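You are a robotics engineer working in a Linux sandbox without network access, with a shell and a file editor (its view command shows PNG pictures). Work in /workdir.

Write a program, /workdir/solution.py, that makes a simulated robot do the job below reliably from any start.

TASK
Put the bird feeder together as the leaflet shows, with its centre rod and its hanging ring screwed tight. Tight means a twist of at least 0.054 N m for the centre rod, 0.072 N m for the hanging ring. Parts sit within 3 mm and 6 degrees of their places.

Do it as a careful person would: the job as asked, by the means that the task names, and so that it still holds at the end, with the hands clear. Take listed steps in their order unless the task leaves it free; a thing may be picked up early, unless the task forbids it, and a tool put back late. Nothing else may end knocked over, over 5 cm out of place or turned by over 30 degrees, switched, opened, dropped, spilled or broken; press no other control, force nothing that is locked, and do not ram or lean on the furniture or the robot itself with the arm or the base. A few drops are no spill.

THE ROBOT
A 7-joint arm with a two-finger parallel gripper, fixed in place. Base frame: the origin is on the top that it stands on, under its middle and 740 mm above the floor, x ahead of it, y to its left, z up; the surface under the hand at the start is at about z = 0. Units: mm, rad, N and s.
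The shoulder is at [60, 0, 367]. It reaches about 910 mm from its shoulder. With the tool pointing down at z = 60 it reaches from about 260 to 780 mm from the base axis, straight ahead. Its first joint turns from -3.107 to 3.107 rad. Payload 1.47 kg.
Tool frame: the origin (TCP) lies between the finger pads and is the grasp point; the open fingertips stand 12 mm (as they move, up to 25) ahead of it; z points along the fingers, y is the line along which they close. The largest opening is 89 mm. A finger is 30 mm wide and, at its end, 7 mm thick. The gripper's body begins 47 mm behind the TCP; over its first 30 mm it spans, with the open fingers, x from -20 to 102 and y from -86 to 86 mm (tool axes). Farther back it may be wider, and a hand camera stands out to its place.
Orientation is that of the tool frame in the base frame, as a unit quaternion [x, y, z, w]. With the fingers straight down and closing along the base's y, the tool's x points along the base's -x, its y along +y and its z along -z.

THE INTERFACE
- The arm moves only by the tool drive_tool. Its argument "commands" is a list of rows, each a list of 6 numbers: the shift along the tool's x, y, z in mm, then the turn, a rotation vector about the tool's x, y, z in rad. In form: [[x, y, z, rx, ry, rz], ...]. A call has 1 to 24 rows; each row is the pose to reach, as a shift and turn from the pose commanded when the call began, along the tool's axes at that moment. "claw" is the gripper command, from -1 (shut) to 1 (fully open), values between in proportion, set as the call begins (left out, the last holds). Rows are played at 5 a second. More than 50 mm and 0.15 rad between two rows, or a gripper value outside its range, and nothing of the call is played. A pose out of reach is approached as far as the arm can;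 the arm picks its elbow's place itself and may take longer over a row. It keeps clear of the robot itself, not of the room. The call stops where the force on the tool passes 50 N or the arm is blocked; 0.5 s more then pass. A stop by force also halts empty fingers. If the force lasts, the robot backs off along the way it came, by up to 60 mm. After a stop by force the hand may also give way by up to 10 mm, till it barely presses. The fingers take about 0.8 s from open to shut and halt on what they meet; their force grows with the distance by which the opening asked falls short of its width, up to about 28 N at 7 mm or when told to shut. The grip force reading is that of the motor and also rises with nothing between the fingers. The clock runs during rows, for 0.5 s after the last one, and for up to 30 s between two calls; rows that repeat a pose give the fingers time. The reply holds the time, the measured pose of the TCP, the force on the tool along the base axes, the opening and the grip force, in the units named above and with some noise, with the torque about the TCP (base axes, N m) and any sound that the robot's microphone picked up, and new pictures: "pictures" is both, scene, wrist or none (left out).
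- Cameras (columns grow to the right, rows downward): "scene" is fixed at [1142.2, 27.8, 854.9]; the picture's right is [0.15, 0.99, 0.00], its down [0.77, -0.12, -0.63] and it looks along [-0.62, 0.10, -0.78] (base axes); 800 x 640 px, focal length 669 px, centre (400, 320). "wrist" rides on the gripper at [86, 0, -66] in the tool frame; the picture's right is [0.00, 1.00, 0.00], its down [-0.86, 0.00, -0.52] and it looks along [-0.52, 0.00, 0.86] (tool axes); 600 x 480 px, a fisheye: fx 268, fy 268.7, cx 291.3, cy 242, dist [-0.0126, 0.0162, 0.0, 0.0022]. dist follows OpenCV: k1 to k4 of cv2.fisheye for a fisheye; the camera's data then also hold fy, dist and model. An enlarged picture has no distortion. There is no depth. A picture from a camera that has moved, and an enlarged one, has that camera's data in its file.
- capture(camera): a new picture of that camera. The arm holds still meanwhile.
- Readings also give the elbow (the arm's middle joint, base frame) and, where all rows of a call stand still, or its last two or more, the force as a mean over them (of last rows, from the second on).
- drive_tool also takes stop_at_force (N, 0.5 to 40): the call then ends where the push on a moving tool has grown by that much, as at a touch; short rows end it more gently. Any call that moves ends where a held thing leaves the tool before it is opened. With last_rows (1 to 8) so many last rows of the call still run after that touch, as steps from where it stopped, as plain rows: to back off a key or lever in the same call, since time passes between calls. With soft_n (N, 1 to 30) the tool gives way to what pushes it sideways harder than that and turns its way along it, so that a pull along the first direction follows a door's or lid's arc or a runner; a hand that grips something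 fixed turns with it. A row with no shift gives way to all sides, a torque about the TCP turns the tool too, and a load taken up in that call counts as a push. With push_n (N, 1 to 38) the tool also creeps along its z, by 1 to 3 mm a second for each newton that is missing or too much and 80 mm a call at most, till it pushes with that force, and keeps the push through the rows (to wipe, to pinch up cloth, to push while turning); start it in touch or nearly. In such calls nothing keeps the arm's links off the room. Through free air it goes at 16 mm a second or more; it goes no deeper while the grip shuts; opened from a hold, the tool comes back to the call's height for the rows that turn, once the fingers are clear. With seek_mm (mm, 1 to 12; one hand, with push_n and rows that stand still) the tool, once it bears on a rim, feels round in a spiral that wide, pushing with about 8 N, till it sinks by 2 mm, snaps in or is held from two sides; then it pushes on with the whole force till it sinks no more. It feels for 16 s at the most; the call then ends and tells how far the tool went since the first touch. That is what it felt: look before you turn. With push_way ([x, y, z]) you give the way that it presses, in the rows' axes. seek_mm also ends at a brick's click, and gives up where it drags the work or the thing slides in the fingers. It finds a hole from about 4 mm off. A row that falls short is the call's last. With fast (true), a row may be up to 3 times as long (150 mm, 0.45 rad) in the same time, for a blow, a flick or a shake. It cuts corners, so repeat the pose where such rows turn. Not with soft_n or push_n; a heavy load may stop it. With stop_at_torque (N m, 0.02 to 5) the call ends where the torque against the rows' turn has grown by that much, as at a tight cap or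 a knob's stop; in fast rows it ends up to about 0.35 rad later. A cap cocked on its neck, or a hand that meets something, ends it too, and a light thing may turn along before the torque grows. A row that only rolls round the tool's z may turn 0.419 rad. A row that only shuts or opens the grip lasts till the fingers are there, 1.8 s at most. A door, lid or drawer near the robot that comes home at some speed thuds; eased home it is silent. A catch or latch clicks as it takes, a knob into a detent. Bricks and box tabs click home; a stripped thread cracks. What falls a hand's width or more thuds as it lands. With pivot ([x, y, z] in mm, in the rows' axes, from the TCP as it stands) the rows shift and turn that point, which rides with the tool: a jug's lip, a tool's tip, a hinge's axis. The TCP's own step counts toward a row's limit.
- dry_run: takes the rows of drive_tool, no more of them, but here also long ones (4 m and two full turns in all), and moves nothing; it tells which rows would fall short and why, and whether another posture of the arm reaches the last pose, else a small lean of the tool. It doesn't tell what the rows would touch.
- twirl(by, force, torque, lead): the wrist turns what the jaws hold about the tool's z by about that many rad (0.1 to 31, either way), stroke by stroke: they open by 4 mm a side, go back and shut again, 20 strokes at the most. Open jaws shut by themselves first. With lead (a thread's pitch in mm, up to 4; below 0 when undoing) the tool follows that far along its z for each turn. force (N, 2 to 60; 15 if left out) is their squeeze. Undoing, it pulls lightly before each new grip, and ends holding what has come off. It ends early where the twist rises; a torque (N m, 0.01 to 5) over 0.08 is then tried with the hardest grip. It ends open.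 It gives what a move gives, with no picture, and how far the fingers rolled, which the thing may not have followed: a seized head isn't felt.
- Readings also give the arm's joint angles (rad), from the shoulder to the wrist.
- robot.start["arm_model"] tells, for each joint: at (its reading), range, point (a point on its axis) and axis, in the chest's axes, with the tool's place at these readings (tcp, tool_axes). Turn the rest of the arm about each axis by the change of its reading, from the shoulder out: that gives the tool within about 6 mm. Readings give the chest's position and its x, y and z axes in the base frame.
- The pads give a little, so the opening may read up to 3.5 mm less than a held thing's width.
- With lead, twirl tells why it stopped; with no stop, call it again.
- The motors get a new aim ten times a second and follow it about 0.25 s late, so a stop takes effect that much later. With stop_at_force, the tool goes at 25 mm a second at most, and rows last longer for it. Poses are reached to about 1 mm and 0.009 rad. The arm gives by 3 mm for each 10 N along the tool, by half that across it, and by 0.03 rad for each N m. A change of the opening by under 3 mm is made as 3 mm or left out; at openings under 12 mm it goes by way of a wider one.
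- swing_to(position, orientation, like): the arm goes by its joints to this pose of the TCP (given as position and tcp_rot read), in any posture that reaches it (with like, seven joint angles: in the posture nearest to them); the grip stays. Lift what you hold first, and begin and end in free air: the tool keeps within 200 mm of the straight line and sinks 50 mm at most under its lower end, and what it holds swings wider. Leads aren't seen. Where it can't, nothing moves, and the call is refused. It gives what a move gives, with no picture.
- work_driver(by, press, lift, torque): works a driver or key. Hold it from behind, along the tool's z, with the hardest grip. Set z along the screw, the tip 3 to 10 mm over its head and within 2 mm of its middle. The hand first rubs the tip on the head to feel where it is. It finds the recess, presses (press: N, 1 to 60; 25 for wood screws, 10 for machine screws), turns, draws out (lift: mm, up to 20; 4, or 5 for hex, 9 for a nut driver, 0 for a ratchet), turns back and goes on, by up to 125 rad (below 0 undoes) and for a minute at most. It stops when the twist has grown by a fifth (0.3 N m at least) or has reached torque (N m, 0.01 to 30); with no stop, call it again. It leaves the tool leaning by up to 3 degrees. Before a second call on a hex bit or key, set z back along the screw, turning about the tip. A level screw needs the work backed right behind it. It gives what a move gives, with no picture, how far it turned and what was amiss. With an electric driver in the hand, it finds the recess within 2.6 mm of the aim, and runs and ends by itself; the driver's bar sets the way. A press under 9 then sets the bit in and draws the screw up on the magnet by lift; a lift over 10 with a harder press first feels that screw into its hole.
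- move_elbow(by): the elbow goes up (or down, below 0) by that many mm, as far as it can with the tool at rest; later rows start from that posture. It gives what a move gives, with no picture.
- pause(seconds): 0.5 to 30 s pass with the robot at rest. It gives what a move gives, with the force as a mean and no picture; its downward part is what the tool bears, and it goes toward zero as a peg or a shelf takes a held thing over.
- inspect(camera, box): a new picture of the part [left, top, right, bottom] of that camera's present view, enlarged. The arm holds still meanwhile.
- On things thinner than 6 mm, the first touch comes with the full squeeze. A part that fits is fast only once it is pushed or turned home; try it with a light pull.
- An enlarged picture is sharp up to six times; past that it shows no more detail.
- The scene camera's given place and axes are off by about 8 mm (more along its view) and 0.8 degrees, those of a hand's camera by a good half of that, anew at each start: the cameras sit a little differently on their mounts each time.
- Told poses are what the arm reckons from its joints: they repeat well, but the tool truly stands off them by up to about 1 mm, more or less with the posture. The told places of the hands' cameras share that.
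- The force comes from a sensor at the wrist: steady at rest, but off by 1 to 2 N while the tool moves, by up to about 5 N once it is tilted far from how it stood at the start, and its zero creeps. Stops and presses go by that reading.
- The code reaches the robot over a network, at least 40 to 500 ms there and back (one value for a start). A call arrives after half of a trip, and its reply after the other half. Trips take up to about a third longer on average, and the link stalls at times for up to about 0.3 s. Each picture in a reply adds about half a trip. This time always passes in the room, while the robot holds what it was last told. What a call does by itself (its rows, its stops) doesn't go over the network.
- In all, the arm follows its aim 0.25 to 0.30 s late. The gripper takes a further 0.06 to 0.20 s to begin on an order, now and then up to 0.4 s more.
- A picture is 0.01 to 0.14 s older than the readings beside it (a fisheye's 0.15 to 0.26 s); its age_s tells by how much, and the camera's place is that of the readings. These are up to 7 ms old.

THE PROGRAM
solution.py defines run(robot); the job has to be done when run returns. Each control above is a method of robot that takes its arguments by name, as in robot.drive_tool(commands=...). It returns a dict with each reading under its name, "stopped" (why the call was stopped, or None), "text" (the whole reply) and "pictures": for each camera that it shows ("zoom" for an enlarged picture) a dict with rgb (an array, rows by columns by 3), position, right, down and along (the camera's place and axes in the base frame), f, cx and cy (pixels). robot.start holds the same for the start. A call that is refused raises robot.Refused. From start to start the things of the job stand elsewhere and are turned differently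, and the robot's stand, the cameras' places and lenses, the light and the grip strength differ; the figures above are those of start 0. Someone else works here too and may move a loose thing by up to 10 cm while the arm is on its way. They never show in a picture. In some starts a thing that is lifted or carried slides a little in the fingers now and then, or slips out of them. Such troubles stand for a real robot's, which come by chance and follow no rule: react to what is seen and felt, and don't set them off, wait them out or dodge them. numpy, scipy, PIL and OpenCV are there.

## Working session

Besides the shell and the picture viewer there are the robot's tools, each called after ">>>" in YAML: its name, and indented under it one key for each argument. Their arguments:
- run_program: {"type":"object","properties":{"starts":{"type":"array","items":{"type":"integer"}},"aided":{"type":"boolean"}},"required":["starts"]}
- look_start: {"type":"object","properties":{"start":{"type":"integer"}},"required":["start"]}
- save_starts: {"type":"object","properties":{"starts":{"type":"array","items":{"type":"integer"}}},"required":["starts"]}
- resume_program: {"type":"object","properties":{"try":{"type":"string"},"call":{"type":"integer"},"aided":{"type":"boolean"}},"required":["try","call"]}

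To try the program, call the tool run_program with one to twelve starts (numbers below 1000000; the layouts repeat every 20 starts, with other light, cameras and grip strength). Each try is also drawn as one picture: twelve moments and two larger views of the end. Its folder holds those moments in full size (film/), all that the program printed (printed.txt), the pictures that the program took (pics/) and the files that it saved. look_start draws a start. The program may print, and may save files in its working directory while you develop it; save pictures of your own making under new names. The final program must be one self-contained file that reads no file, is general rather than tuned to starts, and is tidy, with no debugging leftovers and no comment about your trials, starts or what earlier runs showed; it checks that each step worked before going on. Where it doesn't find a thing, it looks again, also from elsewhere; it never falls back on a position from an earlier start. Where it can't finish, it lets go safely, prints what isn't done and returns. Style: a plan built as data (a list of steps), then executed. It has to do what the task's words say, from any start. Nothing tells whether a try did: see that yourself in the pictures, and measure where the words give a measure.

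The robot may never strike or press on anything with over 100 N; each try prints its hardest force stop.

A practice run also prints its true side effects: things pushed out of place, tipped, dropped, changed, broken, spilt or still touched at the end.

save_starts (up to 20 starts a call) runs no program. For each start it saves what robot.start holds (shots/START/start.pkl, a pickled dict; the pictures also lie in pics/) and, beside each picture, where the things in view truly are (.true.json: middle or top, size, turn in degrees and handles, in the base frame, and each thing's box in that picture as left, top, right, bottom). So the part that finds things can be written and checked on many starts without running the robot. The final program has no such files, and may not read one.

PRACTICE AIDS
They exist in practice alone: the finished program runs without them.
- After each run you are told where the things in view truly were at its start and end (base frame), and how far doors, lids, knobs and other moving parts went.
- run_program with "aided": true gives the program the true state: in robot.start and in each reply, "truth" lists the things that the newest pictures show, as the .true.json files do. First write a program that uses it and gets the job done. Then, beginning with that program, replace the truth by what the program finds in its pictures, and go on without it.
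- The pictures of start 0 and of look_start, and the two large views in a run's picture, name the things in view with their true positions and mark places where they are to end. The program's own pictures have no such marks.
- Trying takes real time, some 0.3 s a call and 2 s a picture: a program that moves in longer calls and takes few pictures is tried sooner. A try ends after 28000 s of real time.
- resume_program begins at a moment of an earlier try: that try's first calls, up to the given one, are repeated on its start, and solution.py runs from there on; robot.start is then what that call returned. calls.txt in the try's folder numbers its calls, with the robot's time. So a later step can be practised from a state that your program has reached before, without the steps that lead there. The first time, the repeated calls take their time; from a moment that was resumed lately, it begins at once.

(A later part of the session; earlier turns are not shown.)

```bash
cd /workdir; cat src/a_geom.py src/b_shapes.py
```

```text
"""Assembles the bird feeder in the order of its leaflet.

The hand camera is calibrated on the feeder base. Every part is found by fitting
its outline to pictures, measured again in the fingers, set in its place by
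sight and touch, and checked there. Units: mm, rad, N. Poses are 4 x 4 matrices.
"""
import copy
import functools
import itertools
import operator
from dataclasses import dataclass, replace

import cv2
import numpy as np
from scipy.optimize import least_squares
from scipy.spatial import ConvexHull
from scipy.spatial.transform import Rotation

rad = np.radians
norm = np.linalg.norm
inv = np.linalg.inv
score = operator.itemgetter(0)
UP = np.array([0.0, 0.0, 1.0])
QUARTERS = [k * np.pi / 2 for k in range(4)]


class Trouble(Exception):
    """A step did not work. The message says what was seen or felt; place, where a lost part was last."""

    def __init__(self, message, place=None):
        super().__init__(message)
        self.place = place


# ---------------------------------------------------------------- geometry

def turn(vector):
    return cv2.Rodrigues(np.array(vector, float))[0]


def turn_of(matrix):
    return Rotation.from_matrix(matrix[:3, :3]).as_rotvec()


def pose(position=(0, 0, 0), rotation=(0, 0, 0)):
    """A pose from a position and a rotation matrix or rotation vector."""
    result = np.eye(4)
    result[:3, :3] = rotation if np.ndim(rotation) == 2 else turn(rotation)
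    result[:3, 3] = position
    return result


def spin(angle):
    return pose(rotation=(0, 0, angle))


def carry(frame, points):
    return np.asarray(points, float) @ frame[:3, :3].T + frame[:3, 3]


def shifted(frame, shift):
    return pose(frame[:3, 3] + shift, frame[:3, :3])


def raised(frame, height):
    return shifted(frame, height * UP)


def heading(frame):
    return np.arctan2(frame[1, 0], frame[0, 0])


def lean(frame):
    """The angle between a frame's z and the vertical."""
    return np.arccos(np.clip(frame[2, 2], -1, 1))


def level(frame, height=0.0):
    """The frame set upright at a height."""
    return pose((*frame[:2, 3], height), (0, 0, heading(frame)))


def apart(a, b):
    return norm(a[:3, 3] - b[:3, 3])


def wrap(angle, period=2 * np.pi):
    return (angle + period / 2) % period - period / 2


def unit(vector):
    return vector / (norm(vector, axis=-1, keepdims=True) + 1e-12)


def around(axis, count):
    """Unit vectors evenly spread around an axis."""
    axis = unit(np.asarray(axis, float))
    first = unit(np.cross(axis, (0, 1, 0) if abs(axis[1]) < 0.9 else (1, 0, 0)))
    angles = np.arange(count) * 2 * np.pi / count
    return np.outer(np.cos(angles), first) + np.outer(np.sin(angles), np.cross(axis, first))


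def along(a, b, step, margin=0.0):
    """Points on the line from a to b, a margin clear of its ends."""
    length = norm(b - a)
    margin = min(margin, length / 3)
    count = max(2, int(np.ceil((length - 2 * margin) / step)) + 1)
    return a + np.outer(np.linspace(margin, length - margin, count), unit(b - a))


def corners(low, high):
    return np.array(list(itertools.product(*zip(low, high))), float)


def pointing_down(yaw, pitch=0.0, roll=0.0):
    """Tool axes with x along yaw; roll swings the fingers about that line, pitch toward it."""
    return turn((0, 0, yaw)) @ np.diag([1.0, -1, -1]) @ turn((roll, 0, 0)) @ turn((0, pitch, 0))


class Solid:
    """A convex lump: its bounding planes and points along its edges."""

    def __init__(self, vertices):
        hull = ConvexHull(vertices)
        self.planes = np.unique(hull.equations.round(5), axis=0)
        self.centre = (vertices.min(0) + vertices.max(0)) / 2
        self.radius = norm(vertices - self.centre, axis=1).max()
        self.vertices = vertices
        points = []
        for face, others in enumerate(hull.neighbors):
            for k, other in enumerate(others):
                if other > face and hull.equations[face, :3] @ hull.equations[other, :3] < 0.9999:
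                    a, b = vertices[np.delete(hull.simplices[face], k)]
                    points.append(along(a, b, max(4.0, self.radius / 20)))
        self.points = np.unique(np.vstack(points).round(2), axis=0)

    def distance(self, points):
        return (points @ self.planes[:, :3].T + self.planes[:, 3]).max(1)

    def hides(self, points, eye):
        depth = points @ self.planes[:, :3].T + self.planes[:, 3] + 0.2
        slope = (eye - points) @ self.planes[:, :3].T
        crossing = -depth / np.where(abs(slope) < 1e-9, 1e-9, slope)
        enters = np.where(slope < 0, crossing, 0).max(1)
        leaves = np.where(slope >= 0, crossing, 1).min(1)
        return np.maximum(enters, 0) < np.minimum(leaves, 1)


class Shape:
    """A rigid thing: convex lumps and the edges that show in a picture. Parts can lie on its floor."""

    def __init__(self, clear=False, floor=-np.inf):
        self.clear, self.floor = clear, floor
        self.solids, self.lines, self.circles, self.flanks = [], [], [], []

    def lump(self, vertices):
        self.solids.append(Solid(np.asarray(vertices, float)))

    def block(self, low, high, frame=np.eye(4), seen=True):
        points = carry(frame, corners(low, high))
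        self.lump(points)
        if seen:
            self.lines += [(points[i], points[i | bit]) for i in range(8) for bit in (1, 2, 4) if not i & bit]

    def square(self, low, high, z, frame=np.eye(4)):
        points = carry(frame, corners((*low, z), (*high, z)))[[0, 2, 6, 4]]
        self.lines += list(zip(points, np.roll(points, 1, 0)))

    def circle(self, centre, radius, axis=UP):
        self.circles.append((np.array(centre, float), radius, unit(np.array(axis, float))))

    def round(self, a, b, radius, radius_b=None, rims=(True, True)):
        """A cylinder or cone from a to b."""
        a, b = np.array(a, float), np.array(b, float)
        radius_b = radius if radius_b is None else radius_b
        ring = around(b - a, 16)
        self.lump(np.r_[a + radius * ring, b + radius_b * ring])
        self.flanks.append((a, b, radius, radius_b))
        for shown, centre, size in zip(rims, (a, b), (radius, radius_b)):
            if shown:
                self.circle(centre, size, b - a)

    def vertices(self):
        return np.vstack([solid.vertices for solid in self.solids])

    def centre(self):
        return (self.vertices.min(0) + self.vertices.max(0)) / 2

    def radius(self):
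        return norm(self.vertices - self.centre, axis=1).max()

    def balls(self):
        return np.array([s.centre for s in self.solids]), np.array([s.radius for s in self.solids])

    def core(self):
        """Some points spread through the inside."""
        points = np.random.default_rng(0).uniform(self.vertices.min(0), self.vertices.max(0), (600, 3))
        return points[np.min([solid.distance(points) for solid in self.solids], 0) < -0.7][:30]

    def outline(self, eye, step):
        """Points on the edges, with their directions, for an eye in the shape's frame."""
        lines = list(self.lines)
        for a, b, radius, radius_b in self.flanks:
            axis = unit(b - a)
            height = (eye - a) @ axis
            out = eye - a - height * axis
            cosine = (radius + (radius_b - radius) * height / norm(b - a)) / (norm(out) + 1e-9)
            if abs(cosine) < 1:
                for side in (-1, 1):
                    way = cosine * unit(out) + side * np.sqrt(1 - cosine ** 2) * np.cross(axis, unit(out))
                    lines.append((a + radius * way, b + radius_b * way))
        points = [along(a, b, step, 1.0) for a, b in lines]
        ways = [np.tile(unit(b - a), (len(p), 1)) for (a, b), p in zip(lines, points)]
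        for centre, radius, axis in self.circles:
            ring = around(axis, max(12, int(2 * np.pi * radius / step)))
            points.append(centre + radius * ring)
            ways.append(np.cross(axis, ring))
        return np.vstack(points), np.vstack(ways)

    def hides(self, points, eye):
        """Which points the shape hides from an eye, all in its own frame."""
        hidden = np.zeros(len(points), bool)
        sight = unit(points - eye)
        for solid in self.solids:
            near = ~hidden & (norm(np.cross(sight, solid.centre - eye), axis=1) < solid.radius)
            if near.any():
                hidden[near] = solid.hides(points[near], eye)
        return hidden


@dataclass
class Body:
    shape: Shape
    pose: np.ndarray

    @property
    def centre(self):
        return carry(self.pose, self.shape.centre)

    @property
    def vertices(self):
        return carry(self.pose, self.shape.vertices)

    def hides(self, points, eye):
        back = inv(self.pose)
        return self.shape.hides(carry(back, points), carry(back, eye))

    def distance(self, points):
        local = carry(inv(self.pose), points)
        return np.min([solid.distance(local) for solid in self.shape.solids], 0)


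class Group(Shape):
    """Several bodies that are looked for as one, in the frame of the first."""

    def __init__(self, bodies):
        super().__init__()
        self.members = [Body(body.shape, inv(bodies[0].pose) @ body.pose) for body in bodies]
        self.vertices = np.vstack([member.vertices for member in self.members])

    def outline(self, eye, step):
        lines = [(member.pose, *member.shape.outline(carry(inv(member.pose), eye), step)) for member in self.members]
        return (np.vstack([carry(at, points) for at, points, _ in lines]),
                np.vstack([ways @ at[:3, :3].T for at, _, ways in lines]))

    def hides(self, points, eye):
        return np.any([member.hides(points, eye) for member in self.members if not member.shape.clear], 0)


def gap_between(a, b, limit):
    """The room between two bodies, counted up to a limit."""
    if norm(a.centre - b.centre) - a.shape.radius - b.shape.radius > limit:
        return limit
    there = inv(b.pose) @ a.pose
    back = inv(there)
    (centres_a, radii_a), (centres_b, radii_b) = a.shape.balls, b.shape.balls
    rough = norm(carry(there, centres_a)[:, None] - centres_b, axis=2) - radii_a[:, None] - radii_b
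    for i, j in zip(*np.nonzero(rough < limit)):
        one, other = a.shape.solids[i], b.shape.solids[j]
        if other.distance(carry(there, one.centre[None]))[0] - one.radius > limit:
            continue
        if one.distance(carry(back, other.centre[None]))[0] - other.radius > limit:
            continue
        limit = min(limit, other.distance(carry(there, one.points)).min(),
                    one.distance(carry(back, other.points)).min())
    return limit


# ---------------------------------------------------------------- the things
# A part's frame lies in the middle of its foot, with z up as it stands in the feeder.

TRAY_FLOOR, TRAY_RIM = 4.0, 11.0
SOCKET, SOCKET_TOP, BASE_FLOOR = 40.0, 26.0, 8.0
LEDGE, LEDGE_TOP, PIN = 83.0, 22.0, 28.0
STUD_TOP, ROD_FOOT, ROD_TOP = 24.0, 14.0, 174.0
WIDEST = 89.0
PLAY = 2.3


def base_shape():
    shape = Shape(floor=BASE_FLOOR)
    shape.block((-73, -73, 0), (73, 73, BASE_FLOOR), seen=False)
    for side in map(spin, QUARTERS):
        shape.block((72, -73, 0), (75, 73, 26), side, seen=False)
        shape.block((74, -38, 0), (91, 38, LEDGE_TOP), side)
        shape.block((SOCKET - 11.3, SOCKET - 11.3, BASE_FLOOR - 1), (SOCKET + 11.3, SOCKET + 11.3, SOCKET_TOP), side)
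        shape.square((SOCKET - 9.3,) * 2, (SOCKET + 9.3,) * 2, SOCKET_TOP, side)
        for y in (-PIN, PIN):
            shape.circle(carry(side, (LEDGE, y, LEDGE_TOP)), 3.4)
    shape.round((0, 0, BASE_FLOOR), (0, 0, ROD_FOOT), 5, rims=(False, True))
    shape.round((0, 0, ROD_FOOT), (0, 0, STUD_TOP - 1), 3, rims=(False, False))
    shape.circle((0, 0, STUD_TOP), 2)
    return shape


def rod_shape():
    shape = Shape()
    shape.round((0, 0, 0), (0, 0, 147), 5)
    shape.round((0, 0, 149), (0, 0, 159), 3, rims=(True, False))
    shape.circle((0, 0, 160), 2.0)
    return shape


def funnel_shape(radius, brim, neck, shoulder, top):
    shape = Shape()
    shape.round((0, 0, 0), (0, 0, brim), radius, rims=(True, False))
    shape.round((0, 0, brim), (0, 0, shoulder), radius, neck)
    shape.round((0, 0, shoulder), (0, 0, top), neck, rims=(False, True))
    shape.circle((0, 0, top), 5.6)
    return shape


def post_shape():
    shape = Shape()
    shape.block((-4.2, -4.2, 0), (4.2, 4.2, 100), seen=False)
    for side in map(spin, QUARTERS):
        shape.block((2.2, 2.2, 0), (7.9, 7.9, 100), side, seen=False)
        path = carry(side, [(7.9, 2.2, 0), (7.9, 7.9, 0), (2.2, 7.9, 0)])
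        shape.lines += [(point, point + 100 * UP) for point in path]
        shape.lines += [(path[k] + z * UP, path[k + 1] + z * UP) for k in (0, 1) for z in (0, 100)]
        for z in (0, 100):
            notch = carry(side, [(7.9, 2.2, z), (4.2, 2.2, z), (4.2, -2.2, z), (7.9, -2.2, z)])
            shape.lines += list(zip(notch, notch[1:]))
    return shape


def pane_shape():
    shape = Shape(clear=True)
    shape.block((-35.5, -1.5, 0), (35.5, 1.5, 80))
    return shape


def perch_shape():
    shape = Shape()
    shape.round((-43, 0, 36), (43, 0, 36), 6, rims=(False, False))
    for side in (-1, 1):
        shape.circle((side * 44, 0, 36), 5, (1, 0, 0))
        shape.round((side * PIN, 0, 0), (side * PIN, 0, 31), 3, rims=(True, False))
    return shape


def frame_shape():
    shape = Shape()
    shape.block((-52.3, -52.3, 0), (52.3, 52.3, 11.5))
    shape.round((0, 0, 11.5), (0, 0, 23), 10.7, rims=(False, True))
    shape.circle((0, 0, 23), 5.6)
    for side in map(spin, QUARTERS):
        shape.square((5, 5), (32.6, 32.6), 11.5, side)
    return shape


def washer_shape():
    shape = Shape()
    shape.round((0, 0, 0), (0, 0, 7), 15.45)
    shape.circle((0, 0, 7), 6.3)
    return shape


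def ring_shape():
    shape = Shape()
    shape.round((0, 0, 0), (0, 0, 13), 11.9)
    shape.round((0, 0, 13), (0, 0, 16), 11.9, 8.8, rims=(False, True))
    loop = (0, 0, 28) + 13.1 * around((0, 1, 0), 14)
    for a, b in zip(loop, np.roll(loop, 1, 0)):
        shape.round(a, b, 2.8, rims=(False, False))
    return shape


def tray_shape(low, high):
    shape = Shape(floor=TRAY_FLOOR)
    (x0, y0), (x1, y1) = low, high
    shape.block((x0, y0, 0), (x1, y1, TRAY_FLOOR), seen=False)
    for a, b in (((x0, y0), (x1, y0 + 4)), ((x0, y1 - 4), (x1, y1)), ((x0, y0), (x0 + 4, y1)), ((x1 - 4, y0), (x1, y1))):
        shape.block((*a, 0), (*b, TRAY_RIM), seen=False)
    for x in (x0, x1):
        shape.lines.append((np.array([x, y0 + 12, TRAY_RIM]), np.array([x, y1 - 12, TRAY_RIM])))
    for y in (y0, y1):
        shape.lines.append((np.array([x0 + 12, y, TRAY_RIM]), np.array([x1 - 12, y, TRAY_RIM])))
    return shape


HOLDERS = {
    "rod": [pose((193.5, 0, TRAY_FLOOR))],
    "post": [pose((48 * k, 0, TRAY_FLOOR)) for k in range(4)],
    "pane": [pose((167.6, 73.6 + 47 * k, TRAY_FLOOR)) for k in range(4)],
    "perch": [pose((29.9, 73.6 + 47 * k, TRAY_FLOOR)) for k in range(4)],
}
HOLDER_DEPTH = {"rod": 25.0, "post": 12.0, "pane": 14.0, "perch": 14.0}


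def rack_shape():
    """The tray with the holders; its frame lies in the first post's holder."""
    shape = tray_shape((-31.2, -49.7), (225.8, 246))
    for kind, half in (("post", (11, 11)), ("pane", (39, 5)), ("perch", (37.9, 7.8))):
        for holder in HOLDERS[kind]:
            shape.block((-half[0], -half[1], -1), (*half, HOLDER_DEPTH[kind]), holder)
    foot = HOLDERS["rod"][0][:3, 3]
    shape.round(foot, foot + HOLDER_DEPTH["rod"] * UP, 8.7)
    return shape


def leaflet_shape():
    """The standing leaflet; its frame lies in the middle of its lower edge."""
    shape = Shape()
    foot, top, back = (np.array([[-208.0, y, z], [208.0, y, z]]) for y, z in ((0, 0), (140, 267), (200, 0)))
    shape.lump(np.r_[foot, top, top + (0, 4, 0), back])
    shape.lines += [(foot[0], foot[1]), (foot[0], top[0]), (foot[1], top[1]), (top[0], top[1])]
    sheet = pose((0, -1, 0), (np.arctan2(267, 140), 0, 0))
    shape.square((-186, 196), (-110, 240), 0, sheet)
    shape.square((122, 19), (182, 79), 0, sheet)
    return shape


def stand_shape():
    """The robot's own stand and column, in the base frame."""
    shape = Shape()
    shape.block((-155, -131, 68), (137.5, 217, 101.5), seen=False)
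    shape.round((0, 0, 0), (0, 0, 68), 113, rims=(False, False))
    shape.round((60, 0, 102), (60, 0, 420), 60, rims=(False, False))
    return shape


def mast_shape():
    shape = Shape()
    shape.round((-108, 172, 102), (-108, 172, 1000), 30)
    return shape


def room_shape():
    """The room behind the table, where furniture may stand; in the rack's frame."""
    shape = Shape()
    shape.block((-1000, 670, 0), (-80, 1200, 1000), seen=False)
    return shape


def fingertip(opening):
    """How far the fingertips stand ahead of the TCP: they swing on links."""
    return np.sqrt(55.0 ** 2 - (opening / 2 - 9) ** 2) - 30.0


@functools.lru_cache(None)
def hand_shape(opening, camera=True):
    shape = Shape()
    tip, inner = fingertip(opening), opening / 2
    for side in (spin(0), spin(np.pi)):
        rim = [(x * sign, z) for sign in (-1, 1) for x, z in ((15.5, tip - 39), (15.5, tip - 3), (12.5, tip))]
        shape.lump(carry(side, [(x, y, z) for x, z in rim for y in (inner, inner + 7)]))
        shape.block((-8.5, inner + 6, tip - 42), (8.5, inner + 13.5, tip - 8), side, seen=False)
        links = [(inner + 6, tip - 40), (inner + 20, tip - 40), (min(inner + 52, 87), tip - 62),
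                 (min(inner + 52, 87), tip - 82), (45, -85), (12, -46)]
        shape.lump(carry(side, [(x, y, z) for y, z in links for x in (-14, 14)]))
    shape.lump(np.r_[corners((-25, -51, -47), (25, 51, -46)), corners((-37, -51, -150), (37, 51, -149))])
    shape.block((-57, -16, -120), (-30, 16, -78), seen=False)
    if camera:
        shape.lump([(x, y, z) for x, z in ((30, -128), (30, -110), (85, -95), (80, -86)) for y in (-6, 6)])
        shape.lump([(x, y, z) for x, z in ((73, -76), (95, -64), (108, -86), (86, -99)) for y in (-14, 14)])
    return shape


SHAPES = {
    "base": base_shape(), "rod": rod_shape(), "cone": funnel_shape(27, 2.5, 9.5, 20.5, 34), "post": post_shape(),
    "pane": pane_shape(), "perch": perch_shape(), "frame": frame_shape(), "roof": funnel_shape(77.8, 2, 12.8, 22, 40),
    "washer": washer_shape(), "ring": ring_shape(), "rack": rack_shape(), "tray": tray_shape((-128.5, -148.5), (128.5, 148.5)),
    "leaflet": leaflet_shape(), "stand": stand_shape(), "mast": mast_shape(), "room": room_shape(),
}


# Red and blue against green, and the brightness, as logarithms counted from the table's: usual values and spread.
COLOURS = {
    "frame": ((-0.32, -0.33, -0.45), (0.13, 0.13, 0.5)),
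    "cone": ((0.26, -1.0, -0.1), (0.1, 0.3, 0.6)), "ring": ((0.34, -0.95, -0.45), (0.12, 0.35, 0.6)),
    "post": ((0.43, -0.39, -0.55), (0.09, 0.1, 0.45)), "roof": ((0.67, -0.63, -0.5), (0.15, 0.16, 0.7)),
    "perch": ((0.26, -0.37, -0.1), (0.06, 0.08, 0.4)), "washer": ((0.07, -0.02, -1.05), (0.1, 0.13, 0.3)),
    "rod": ((0.08, -0.12, -0.3), (0.13, 0.18, 0.5)), "pane": ((0, -0.04, -0.05), (0.06, 0.09, 0.35)),
}


# ---------------------------------------------------------------- grips and the plan

@dataclass(eq=False)
class Grip:
    """The tool's pose and the point between the pads, in the part's frame; and the part's width there."""
    tool: np.ndarray
    point: tuple
    width: float
    cost: float = 0.0

    @property
    def opening(self):
        return min(self.width + 10, WIDEST)


def grips(point, width, yaws=(0,), pitches=(0,), rolls=(0,), pad=(0, 6), aside=0.0, cost=0.0):
    """Grips that put a point of the part on a point of the pads; angles in degrees.

    pad tells how far that point lies toward the pads' low corner, and behind their tips.
    aside moves the grip toward the side that the hand leans to.
    """
    made = []
    for yaw, pitch, roll in itertools.product(yaws, pitches, rolls):
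        axes = pointing_down(*rad([yaw, pitch, roll]))
        place = np.array(point) - axes @ (-pad[0] * np.sign(pitch), 0, fingertip(width) - pad[1])
        tool = pose(place - aside * unit(axes[:, 2] * (1, 1, 0)), axes)
        made.append(Grip(tool, point, width, cost + (abs(pitch) + abs(roll)) / 30 + 0.1 * (pitch < 0)))
    return made


def either(*angles):
    return [sign * angle for angle in angles for sign in (1, -1)]


@dataclass
class Kind:
    """How a kind of part is handled: the turns that leave it the same, its tilts at rest, its grips.

    The first grip of a part that is screwed lies along its axis. A part that is the same
    upside down has its length given. On a soft part the fingers close only as far as shut.
    """
    turns: list
    tilts: tuple
    grips: list
    length: float = 0.0
    shut: float = 0.0

    def symmetries(self):
        ends = [np.eye(4), pose(self.length * UP, (np.pi, 0, 0))] if self.length else [np.eye(4)]
        return [end @ spin(angle) for end in ends for angle in self.turns]


ANY_TURN = list(np.arange(24) * np.pi / 12)
LEANING = either(15, 25, 33, 40, 48)
KINDS = {
    "rod": Kind(ANY_TURN, (0, 90), [
        *grips((0, 0, 135), 10, pad=(0, 12)),
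        *grips((0, 0, 132), 10, pitches=LEANING, pad=(0, 11)),
        *grips((0, 0, 105), 10, pitches=either(45, 60), pad=(-11, 4)),
        *grips((0, 0, 80), 10, pitches=either(90), pad=(0, 3.5))]),
    "cone": Kind(ANY_TURN, (0, 119), [
        *grips((0, 0, 28), 19, pitches=(0, *either(15, 28, 38, 44, 52, 58)), pad=(7.5, 4)),
        *grips((0, 0, 28), 19, pitches=either(75, 90), pad=(8.5, 4))]),
    "post": Kind(QUARTERS, (0, 90), [
        *grips((0, 0, 90), 15.8, pad=(0, 10)),
        *grips((0, 0, 88), 15.8, pitches=LEANING, pad=(6, 8)),
        *grips((0, 0, 72), 15.8, pitches=either(40, 50, 60), pad=(-11, 6)),
        *grips((0, 0, 50), 15.8, pitches=either(90), pad=(0, 5))], length=100),
    "pane": Kind([0, np.pi], (0, 90), [
        *grips((0, 0, 72), 3, pitches=either(33, 40, 48), pad=(4, 7)),
        *grips((0, 0, 73), 3, pitches=either(20, 26, 33), pad=(4, 7), aside=10, cost=0.5),
        *grips((0, 0, 74), 3, pitches=either(15), pad=(4, 6), aside=14, cost=1.2),
        *grips((0, 0, 58), 71, yaws=(90,), pitches=either(45, 55), pad=(-13.7, 2)),
        *grips((0, 0, 40), 71, yaws=(90,), pitches=either(90), pad=(0, 0.6))], length=80),
    "perch": Kind([0, np.pi], (0, 85), [
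        *grips((0, 0, 36), 12, pitches=(0, *either(15, 30)), rolls=(0, *either(14, 20, 26)), pad=(6, 8)),
        *grips((PIN, 0, 21.5), 6, yaws=either(90), pitches=either(45), pad=(-12.2, 3.3)),
        *grips((0, 0, 36), 12, rolls=either(75, 85, 95, 105), pad=(0, 4.5)),
        *grips((PIN, 0, 13), 6, yaws=either(90), pitches=either(85, 95, 105), pad=(0, 2.5), cost=0.5)]),
    "frame": Kind(QUARTERS, (0,), grips((0, 0, 18), 21.4, yaws=range(0, 90, 15), pitches=(0, *LEANING), pad=(10.5, 4.2))),
    "roof": Kind(ANY_TURN, (0,), grips((0, 0, 31), 25.6, pitches=(0, *LEANING), pad=(8, 5))),
    "washer": Kind(ANY_TURN, (0,), grips((0, 0, 5), 30.9, pitches=(0, *LEANING), pad=(9.5, 2.6)), length=7, shut=28),
    "ring": Kind([0, np.pi], (0, 108), [
        *grips((0, 0, 30), 5.6, pad=(0, 11)),
        *grips((0, 0, 31), 5.6, pitches=LEANING, pad=(4, 8)),
        *grips((0, 0, 8), 23.8, yaws=either(0, 15), pitches=(0, *LEANING), pad=(10, 4), cost=1),
        *grips((0, 0, 28), 31.8, yaws=(90,), pitches=(0, *LEANING), pad=(4, 6), cost=1),
        *grips((0, 0, 28), 31.8, yaws=(90,), pitches=either(52, 60), pad=(-11.5, 3.5), cost=1),
        *grips((0, 0, 28), 31.8, yaws=(90,), pitches=either(100), pad=(0, 3.5))]),
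}


@dataclass(eq=False)
class Step:
    """A part goes to its seat in the base's frame, down through a mouth at that height.

    From as high as play over its seat, it slides home by itself. The last mm of the way,
    as many as thread says, are screwed; twist is the least that counts as tight.
    """
    name: str
    seat: np.ndarray
    mouth: float
    play: float = PLAY
    thread: float = 0.0
    twist: float = 0.0


def on_each_side(kind, seat, mouth, play):
    return [Step(f"{kind} {k}", spin(QUARTERS[side]) @ seat, mouth, play) for k, side in enumerate((0, 2, 1, 3), 1)]


PLAN = [
    Step("rod 1", pose((0, 0, ROD_FOOT)), STUD_TOP, thread=4, twist=0.054),
    Step("cone", pose((0, 0, BASE_FLOOR)), ROD_TOP, play=14),
    *on_each_side("post", pose((SOCKET, SOCKET, BASE_FLOOR)), SOCKET_TOP, play=6),
    *on_each_side("pane", pose((0, SOCKET, SOCKET_TOP)), BASE_FLOOR + 100, play=14),
    *on_each_side("perch", pose((0, LEDGE, 8)), LEDGE_TOP, play=5),
    Step("frame", pose((0, 0, 101)), ROD_TOP, play=3),
    Step("roof", pose((0, 0, 116)), ROD_TOP, play=8),
    Step("washer", pose((0, 0, 156)), ROD_TOP, play=5),
    Step("ring", pose((0, 0, 163)), ROD_TOP, thread=7, twist=0.072),
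]
```

```bash
cd /workdir; cat src/c_vision.py
```

```text
# ---------------------------------------------------------------- seeing

class View:
    """A picture with the pose of its camera (x right, y down, z ahead).

    tint is the table's colour in it; slack tells by how much its place may be off against the other pictures'.
    """

    def __init__(self, picture, tool=None, mount=None, covers=(), tint=(-0.08, 0.08, 0)):
        self.rgb, self.tint, self.slack = picture["rgb"], tint, 0.0
        self.focal = np.array([picture["f"], picture.get("fy", picture["f"])])
        self.middle = np.array([picture["cx"], picture["cy"]])
        self.bend = picture.get("dist") if picture.get("model") == "fisheye" else None
        self.size = np.array(self.rgb.shape[1::-1])
        self.tool, self.covers = tool, list(covers)
        self.pose = told_pose(picture) if tool is None else tool @ mount
        self.tones = np.sqrt(self.rgb.astype(np.float32) + 4) * 16
        self.tones *= 170 / np.percentile(self.tones, 75)
        self.cache = {}
        self.open = self.inside(np.dstack(np.meshgrid(*map(np.arange, self.size)))).astype(np.float32)

    @property
    def eye(self):
        return self.pose[:3, 3]

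    def pixels(self, local):
        """Picture places of points given in the camera's frame."""
        if self.bend is None:
            flat = local[..., :2] / np.maximum(local[..., 2:], 1e-3)
        else:
            out = norm(local[..., :2], axis=-1, keepdims=True) + 1e-9
            angle = np.arctan2(out, local[..., 2:])
            flat = local[..., :2] / out * angle * np.polyval([*self.bend[::-1], 1], angle ** 2)
        return self.middle + self.focal * flat

    def project(self, points):
        return self.pixels((points - self.eye) @ self.pose[:3, :3])

    def inside(self, pixels, margin=4):
        within = ((pixels > margin) & (pixels < self.size - 1 - margin)).all(-1)
        if self.bend is not None:
            within &= norm(pixels - self.middle, axis=-1) < 1.07 * self.focal[0] - margin
        return within

    def scale(self, point):
        """Pixels to a millimetre at a point."""
        offset = point - self.eye
        return self.focal[0] / max(norm(offset) if self.bend is not None else offset @ self.pose[:3, 2], 1.0)

    def blurred(self, sigma):
        sigma = round(max(sigma, 0.8), 1)
        if sigma not in self.cache:
            self.cache[sigma] = cv2.GaussianBlur(self.tones, (0, 0), sigma)
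        return self.cache[sigma]

    def colours(self):
        """Red and blue against green, and the brightness against the picture's, as logarithms."""
        logs = np.log(cv2.GaussianBlur(self.rgb.astype(np.float32), (0, 0), 1.0) + 6)
        green = logs[..., 1:2]
        return np.concatenate([logs[..., [0, 2]] - green, green - np.percentile(green, 65)], -1)

    def likeness(self, kind):
        """From 0 to 1, how much each pixel has the colour of a kind of part."""
        if kind not in self.cache:
            middle, spread = COLOURS[kind]
            self.cache[kind] = np.exp(-0.5 * (((self.colours() - self.tint - middle) / spread) ** 2).sum(-1)).astype(np.float32)
        return self.cache[kind]

    def without(self, bodies):
        """A copy in which a search passes over the bodies."""
        view = copy.copy(self)
        view.open = self.open.copy()
        for body in (*self.covers, *bodies):
            for solid in body.shape.solids:
                local = carry(inv(self.pose) @ body.pose, solid.points)
                local = local[local[:, 2] > 0.3 * norm(local, axis=1)]
                if len(local) > 2 and solid.vertices[:, 2].max() > body.shape.floor:
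                    hull = cv2.convexHull(self.pixels(local).round().astype(np.int32))
                    cv2.fillConvexPoly(view.open, hull, 0)
                    cv2.polylines(view.open, [hull], True, 0, 2)
        return view

    def sees(self, points, covers=()):
        seen = self.inside(self.project(points))
        for body in (*self.covers, *covers):
            if not body.shape.clear and seen.any():
                seen[seen] = ~body.hides(points[seen], self.eye)
        return seen


def told_pose(picture):
    u, _, v = np.linalg.svd(np.array([picture["right"], picture["down"], picture["along"]]).T)
    return pose(picture["position"], u @ v)


def sample(image, pixels):
    """The image's values at any array of picture places."""
    flat = np.clip(pixels, -1e4, 1e4).reshape(-1, 2).astype(np.float32)
    grid = np.resize(flat, (len(flat) // 2048 + 1, 2048, 2))
    values = cv2.remap(image, grid, None, cv2.INTER_LINEAR, borderMode=cv2.BORDER_REPLICATE)
    return values.reshape(grid.shape[0] * 2048, -1)[:len(flat)].reshape(*pixels.shape[:-1], -1)


def visible_edges(body, view, covers, spacing=6.0):
    """The body's edge points that the view shows, so many pixels apart or more, with their normals in the picture."""
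    eye, step = carry(inv(body.pose), view.eye), max(spacing / view.scale(body.centre), 0.8)
    points, ways = body.shape.outline(eye, step)
    shown = ~body.shape.hides(points, eye)
    points, ways = carry(body.pose, points[shown]), ways[shown] @ body.pose[:3, :3].T
    course = (view.project(points + 0.1 * step * ways) - view.project(points)) / 0.1
    shares = np.minimum(norm(course, axis=1) / spacing, 1) * view.sees(points, covers)
    kept = np.diff(np.cumsum(shares).round(), prepend=0) > 0
    return points[kept], unit(course[kept])[:, ::-1] * (-1, 1)


@dataclass
class Match:
    """Edge points of a body and where one view shows edges next to them."""
    points: np.ndarray
    normals: np.ndarray
    pixels: np.ndarray
    weights: np.ndarray
    scale: float

    def misses(self, view, points):
        return ((view.project(points) - self.pixels) * self.normals).sum(-1) / self.scale


def match_edges(body, view, covers, window):
    points, normals = visible_edges(body, view, covers)
    scale = view.scale(body.centre)
    if not len(points):
        return Match(points, normals, normals, np.zeros(0), scale)
    pixels, reach = view.project(points), max(window * scale, 1.5)
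    steps = np.arange(-reach - 1, reach + 1.01, 0.5)
    across = pixels[:, None] + steps[:, None] * normals[:, None]
    course = (normals[:, ::-1] * (1, -1))[:, None]
    profile = np.mean([sample(view.blurred(0.8), across + k * course) for k in (-2, 0, 2)], 0)
    slope, steps = norm(profile[:, 2:] - profile[:, :-2], axis=2), steps[1:-1]
    peaks = (slope[:, 1:-1] >= slope[:, 2:]) & (slope[:, 1:-1] >= slope[:, :-2])
    merit = peaks * np.sqrt(slope[:, 1:-1]) * np.exp(-0.85 * (steps[1:-1] / reach) ** 2)
    best, rows = merit.argmax(1) + 1, np.arange(len(points))
    before, top, after = (slope[rows, best + k] for k in (-1, 0, 1))
    offset = steps[best] + np.clip(0.25 * (before - after) / np.minimum(before - 2 * top + after, -1e-6), -0.3, 0.3)
    weights = np.clip((top - 1.8) / 4, 0, 1) * (merit.max(1) > 0)
    return Match(points, normals, pixels + offset[:, None] * normals, weights, scale)


def edge_hits(body, view, covers, within=0.6):
    """For each visible point of the body's outline, whether the picture has an edge there; and its normal."""
    match = match_edges(body, view, covers, 2 * within + view.slack / 2)
    shifts = view.slack * plane_grid((1, 1), 1 / 3).reshape(-1, 3)[:, :2] if view.slack else np.zeros((1, 2))
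    near = abs(match.misses(view, match.points) - shifts @ match.normals.T) < max(within, 0.8 / match.scale)
    return max(np.minimum(2 * match.weights, 1) * near, key=np.sum), match.normals


def borne_out(body, views, covers=(), within=0.6):
    return np.concatenate([edge_hits(body, view, covers, within)[0] for view in views])


def evidence(body, view, covers):
    """The outline's points that a picture bears out, less the others. Many that run the same way count as a few."""
    hits, normals = edge_hits(body, view, covers)
    return ((2 * hits - 1) * np.minimum(14 / (abs(normals @ normals.T) > 0.97).sum(1), 1)).sum()


def support(body, views, covers=(), within=0.6):
    """The share of the body's visible outline that the pictures bear out."""
    hits = borne_out(body, views, covers, within)
    return hits.sum() / max(len(hits), 25)


def fit_outlines(sightings, placed, size, windows, first=None):
    """Fits some numbers, each expected near 0 with a spread of 1, to edges in pictures.

    sightings holds (shape, view, covers); placed(numbers) gives the pose of each shape.
    first holds the poses at which edges are sought the first time, if other than these.
    """
    change = np.zeros(size)
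    for window in windows:
        poses, first = first or placed(change), None
        matches = [match_edges(Body(shape, at), view, covers, window) for (shape, view, covers), at in zip(sightings, poses)]
        points = [carry(inv(at), match.points) for at, match in zip(poses, matches)]
        trust = np.concatenate([match.weights * min(1.0, 40 / (len(match.points) + 1)) for match in matches]) / 0.2 ** 2
        if len(trust) < 6:
            break

        def misses(numbers):
            return np.concatenate([match.misses(view, carry(at, local)) for match, (_, view, _), at, local
                                   in zip(matches, sightings, placed(numbers), points)])

        for _ in range(4):
            miss = misses(change)
            slopes = np.array([(misses(change + 1e-3 * step) - miss) / 1e-3 for step in np.eye(size)]).T
            weights = trust / (1 + (miss / max(0.35 * window, np.median(abs(miss)))) ** 2)
            change -= np.linalg.solve(slopes.T * weights @ slopes + np.eye(size), slopes.T @ (weights * miss) + change)
    return change


def nudge(numbers, freedom):
    change = numbers * np.array(freedom, float)
    return pose(change[:3], change[3:])


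def refine(body, views, freedom, covers=(), axes=None, windows=(1.6, 1.1, 0.8, 0.6)):
    """The body, moved to fit the pictures.

    freedom holds the expected errors in three shifts and three turns along axes;
    these are the base frame's, at the body's middle, if left out.
    """
    axes = pose(body.centre) if axes is None else axes

    def moved(numbers):
        return axes @ nudge(numbers[:6], freedom) @ inv(axes) @ body.pose

    def placed(numbers):
        at = moved(numbers)
        return [shifted(at, view.slack * view.pose[:3, :2] @ shift) for view, shift in zip(views, numbers[6:].reshape(-1, 2))]

    sightings = [(body.shape, view, covers) for view in views]
    return Body(body.shape, moved(fit_outlines(sightings, placed, 6 + 2 * len(views), windows)))


def best_fit(body, rivals, views, freedom, covers, axes=None):
    """The body as fitted where it is, and its support. A rival place wins if it fits clearly better, and worse in no view."""
    fits = [refine(start, views, freedom, covers, axes) for start in (body, *rivals)]
    merits = np.array([[evidence(fit, view, covers) for view in views] for fit in fits])
    gains = merits - merits[0]
    margins = gains.sum(1) + 2 * np.minimum(gains, 0).sum(1) - 12
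    dbg("merits", merits.round(0).tolist(), np.array([norm(fit.vertices - fits[0].vertices, axis=1).max() for fit in fits[1:]]).round(1)) if len(rivals) > 1 and margins.max() > -4 else 0
    best = fits[margins.argmax() if margins.max() > 0 else 0]
    return best, support(best, views, covers)


def refit(body, views, freedom, covers, reach, swing):
    return best_fit(body, [search(body, views, reach, swing, covers, finest=0.7)], views, freedom, covers)


def contrasts(body, views, covers, shifts, step):
    """For each shift of the body and each point of its outline, how strongly the picture changes across it."""
    columns = [np.zeros((len(shifts), 1))]
    for view in views:
        reach = max(0.6 * step * view.scale(body.centre), 1.2)
        points, normals = visible_edges(body, view, covers, max(7.0, 2 * reach))
        if len(points):
            pixels, image = view.project(points + shifts[:, None]), view.blurred(0.45 * reach)
            change = norm(sample(image, pixels + reach * normals) - sample(image, pixels - reach * normals), axis=2)
            columns.append(change / (change + 14) * sample(view.open, pixels)[..., 0])
    return np.hstack(columns)


def turned(body, pivot, rotation):
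    return Body(body.shape, pose(pivot, rotation) @ pose(-pivot) @ body.pose)


def best_of(bodies, views, covers, shifts, step):
    """Of some bodies, each tried at some shifts, the one whose outline shows best."""
    best = -np.inf, None
    for body in bodies:
        merits = (contrasts(body, views, covers, shifts, step) - 0.25).sum(1)
        best = max(best, (merits.max(), Body(body.shape, shifted(body.pose, shifts[merits.argmax()]))), key=score)
    return best[1]


def grid(reach, step):
    count = int(np.ceil(reach / step - 1e-6))
    return np.arange(-count, count + 1) * step


def plane_grid(reach, step):
    x, y = np.meshgrid(grid(reach[0], step), grid(reach[1], step))
    return np.stack([x, y, 0 * x], -1)


def search(body, views, reach, swing=0.0, covers=(), axes=None, finest=1.0):
    """Slides and turns the body in the x-y plane of axes to where its outline shows best."""
    axes = pose(body.centre) if axes is None else axes
    pivot, step = carry(inv(body.pose), axes[:3, 3]), max(finest, reach / 10, body.shape.radius * swing / 24)
    while True:
        turns = [turned(body, carry(body.pose, pivot), angle * axes[:3, 2]) for angle in grid(swing, 1.5 * step / body.shape.radius)]
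        body = best_of(turns, views, covers, plane_grid((reach, reach), step).reshape(-1, 3) @ axes[:3, :3].T, step)
        if step <= finest:
            return body
        reach, swing = 1.5 * step, min(swing, 2 * step / body.shape.radius)
        step = max(finest, step / 2.5)


def at_best_range(body, view, reach):
    """Moves the body toward the camera or away from it, to where its outline has the size that the picture shows."""
    sight = unit(body.centre - view.eye)
    bodies = [Body(body.shape, shifted(body.pose, length * sight)) for length in grid(reach, 1.5)]
    return search(best_of(bodies, [view], (), plane_grid((5, 5), 1.0).reshape(-1, 3), 1.0), [view], 2, 0.03, finest=0.7)


def register(view, body, reach, covers=()):
    """Corrects the pose of a picture that is up to reach off, so that it shows a body where that is."""
    axes, pixel = pose(body.centre, view.pose[:3, :3]), max(1 / view.scale(body.centre), 0.5)
    seen = search(body, [view], reach, reach / 1000, covers, axes, 1.4 * pixel)
    freedom = reach * np.array([1, 1, 1, 0.002, 0.002, 0.002])
    seen = refine(seen, [view], freedom, covers, axes, pixel * np.array([4, 4, 3, 3, 2, 2, 1.5]))
    view.pose = body.pose @ inv(seen.pose) @ view.pose


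def green_spots(view):
    """Where on the table a picture shows the largest green patches."""
    points = plane_grid((700, 900), 6.0) + (400, 0, 14)
    green, pixels = np.clip((view.tint - view.colours())[..., :2].min(-1) / 0.15, 0, 1), view.project(points)
    green = cv2.GaussianBlur(sample(green.astype(np.float32), pixels)[..., 0] * view.inside(pixels), (0, 0), 7.5)
    for _ in range(3):
        spot = points.reshape(-1, 3)[green.argmax()]
        green[norm(points - spot, axis=2) < 130] = 0
        yield spot * (1, 1, 0)


def colouring(body, views, kind, shifts=np.zeros((1, 3))):
    """For each shift of the body, how much its inside has the colour of its kind in every picture."""
    points = carry(body.pose, body.shape.core) + shifts[:, None]
    shares = [sample(view.likeness(kind) * view.open, view.project(points))[..., 0].mean(1) for view in views]
    return np.mean(shares, 0)


def resting(kind, tilt, yaw, place):
    """A loose part tipped about its x axis, with its middle over a place on which it rests."""
    body = Body(SHAPES[kind], spin(yaw) @ pose(rotation=(tilt, 0, 0)))
    body.pose = shifted(body.pose, place - (*body.centre[:2], body.vertices[:, 2].min()))
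    return body


def hunt(kind, views, middle, reach, tilt):
    """The likeliest places of a loose part within reach of a point."""
    shape, step = SHAPES[kind], 4.0
    shifts, finds = plane_grid((reach, reach), step).reshape(-1, 3), []
    period = 2 * np.pi if tilt else 2 * np.pi / len(KINDS[kind].turns)
    for yaw in np.arange(0, period, min(1.6 * step / shape.radius, 0.5)):
        body = resting(kind, tilt, yaw, middle)
        colour = 0.15 + colouring(body, views, kind, shifts)
        near = np.argsort(-colour)[:len(shifts) // (1 if kind in ("pane", "rod") else 12)]
        scores = colour[near] * contrasts(body, views, (), shifts[near], step).mean(1) ** 2
        finds += [(scores[k], Body(shape, shifted(body.pose, shifts[near[k]]))) for k in np.argsort(-scores)[:6]]
    chosen = []
    for _, body in sorted(finds, key=score, reverse=True):
        if len(chosen) < 3 and not any(alike(body, other) for other in chosen):
            chosen.append(body)
    return chosen


def alike(a, b):
    return norm(a.centre - b.centre) < 0.5 * a.shape.radius and a.pose[:3, 2] @ b.pose[:3, 2] > 0.7


def lean_into_place(body, views, covers, reach):
    """Fits a part that may lie in any way: it is turned about one axis after another, and slid all ways each time."""
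    for step, swing in ((reach / 4, 0.3), (reach / 7, 0.15), (0.7, 0.06)):
        shifts = np.array(list(itertools.product(grid(4 * step, step), repeat=3)))
        for axis in (UP, *around(UP, 4)[:2] @ turn((0, 0, heading(body.pose))).T):
            turns = [turned(body, body.centre, angle * axis) for angle in grid(swing, 1.3 * step / body.shape.radius)]
            body = best_of(turns, views, covers, shifts[shifts[:, 2] >= min(-2 * step - body.vertices[:, 2].min(), 0)], step)
    return refine(body, views, (1.5, 1.5, 1.5, 0.04, 0.04, 0.04), covers, windows=(1.2, 0.9, 0.7, 0.6))
```

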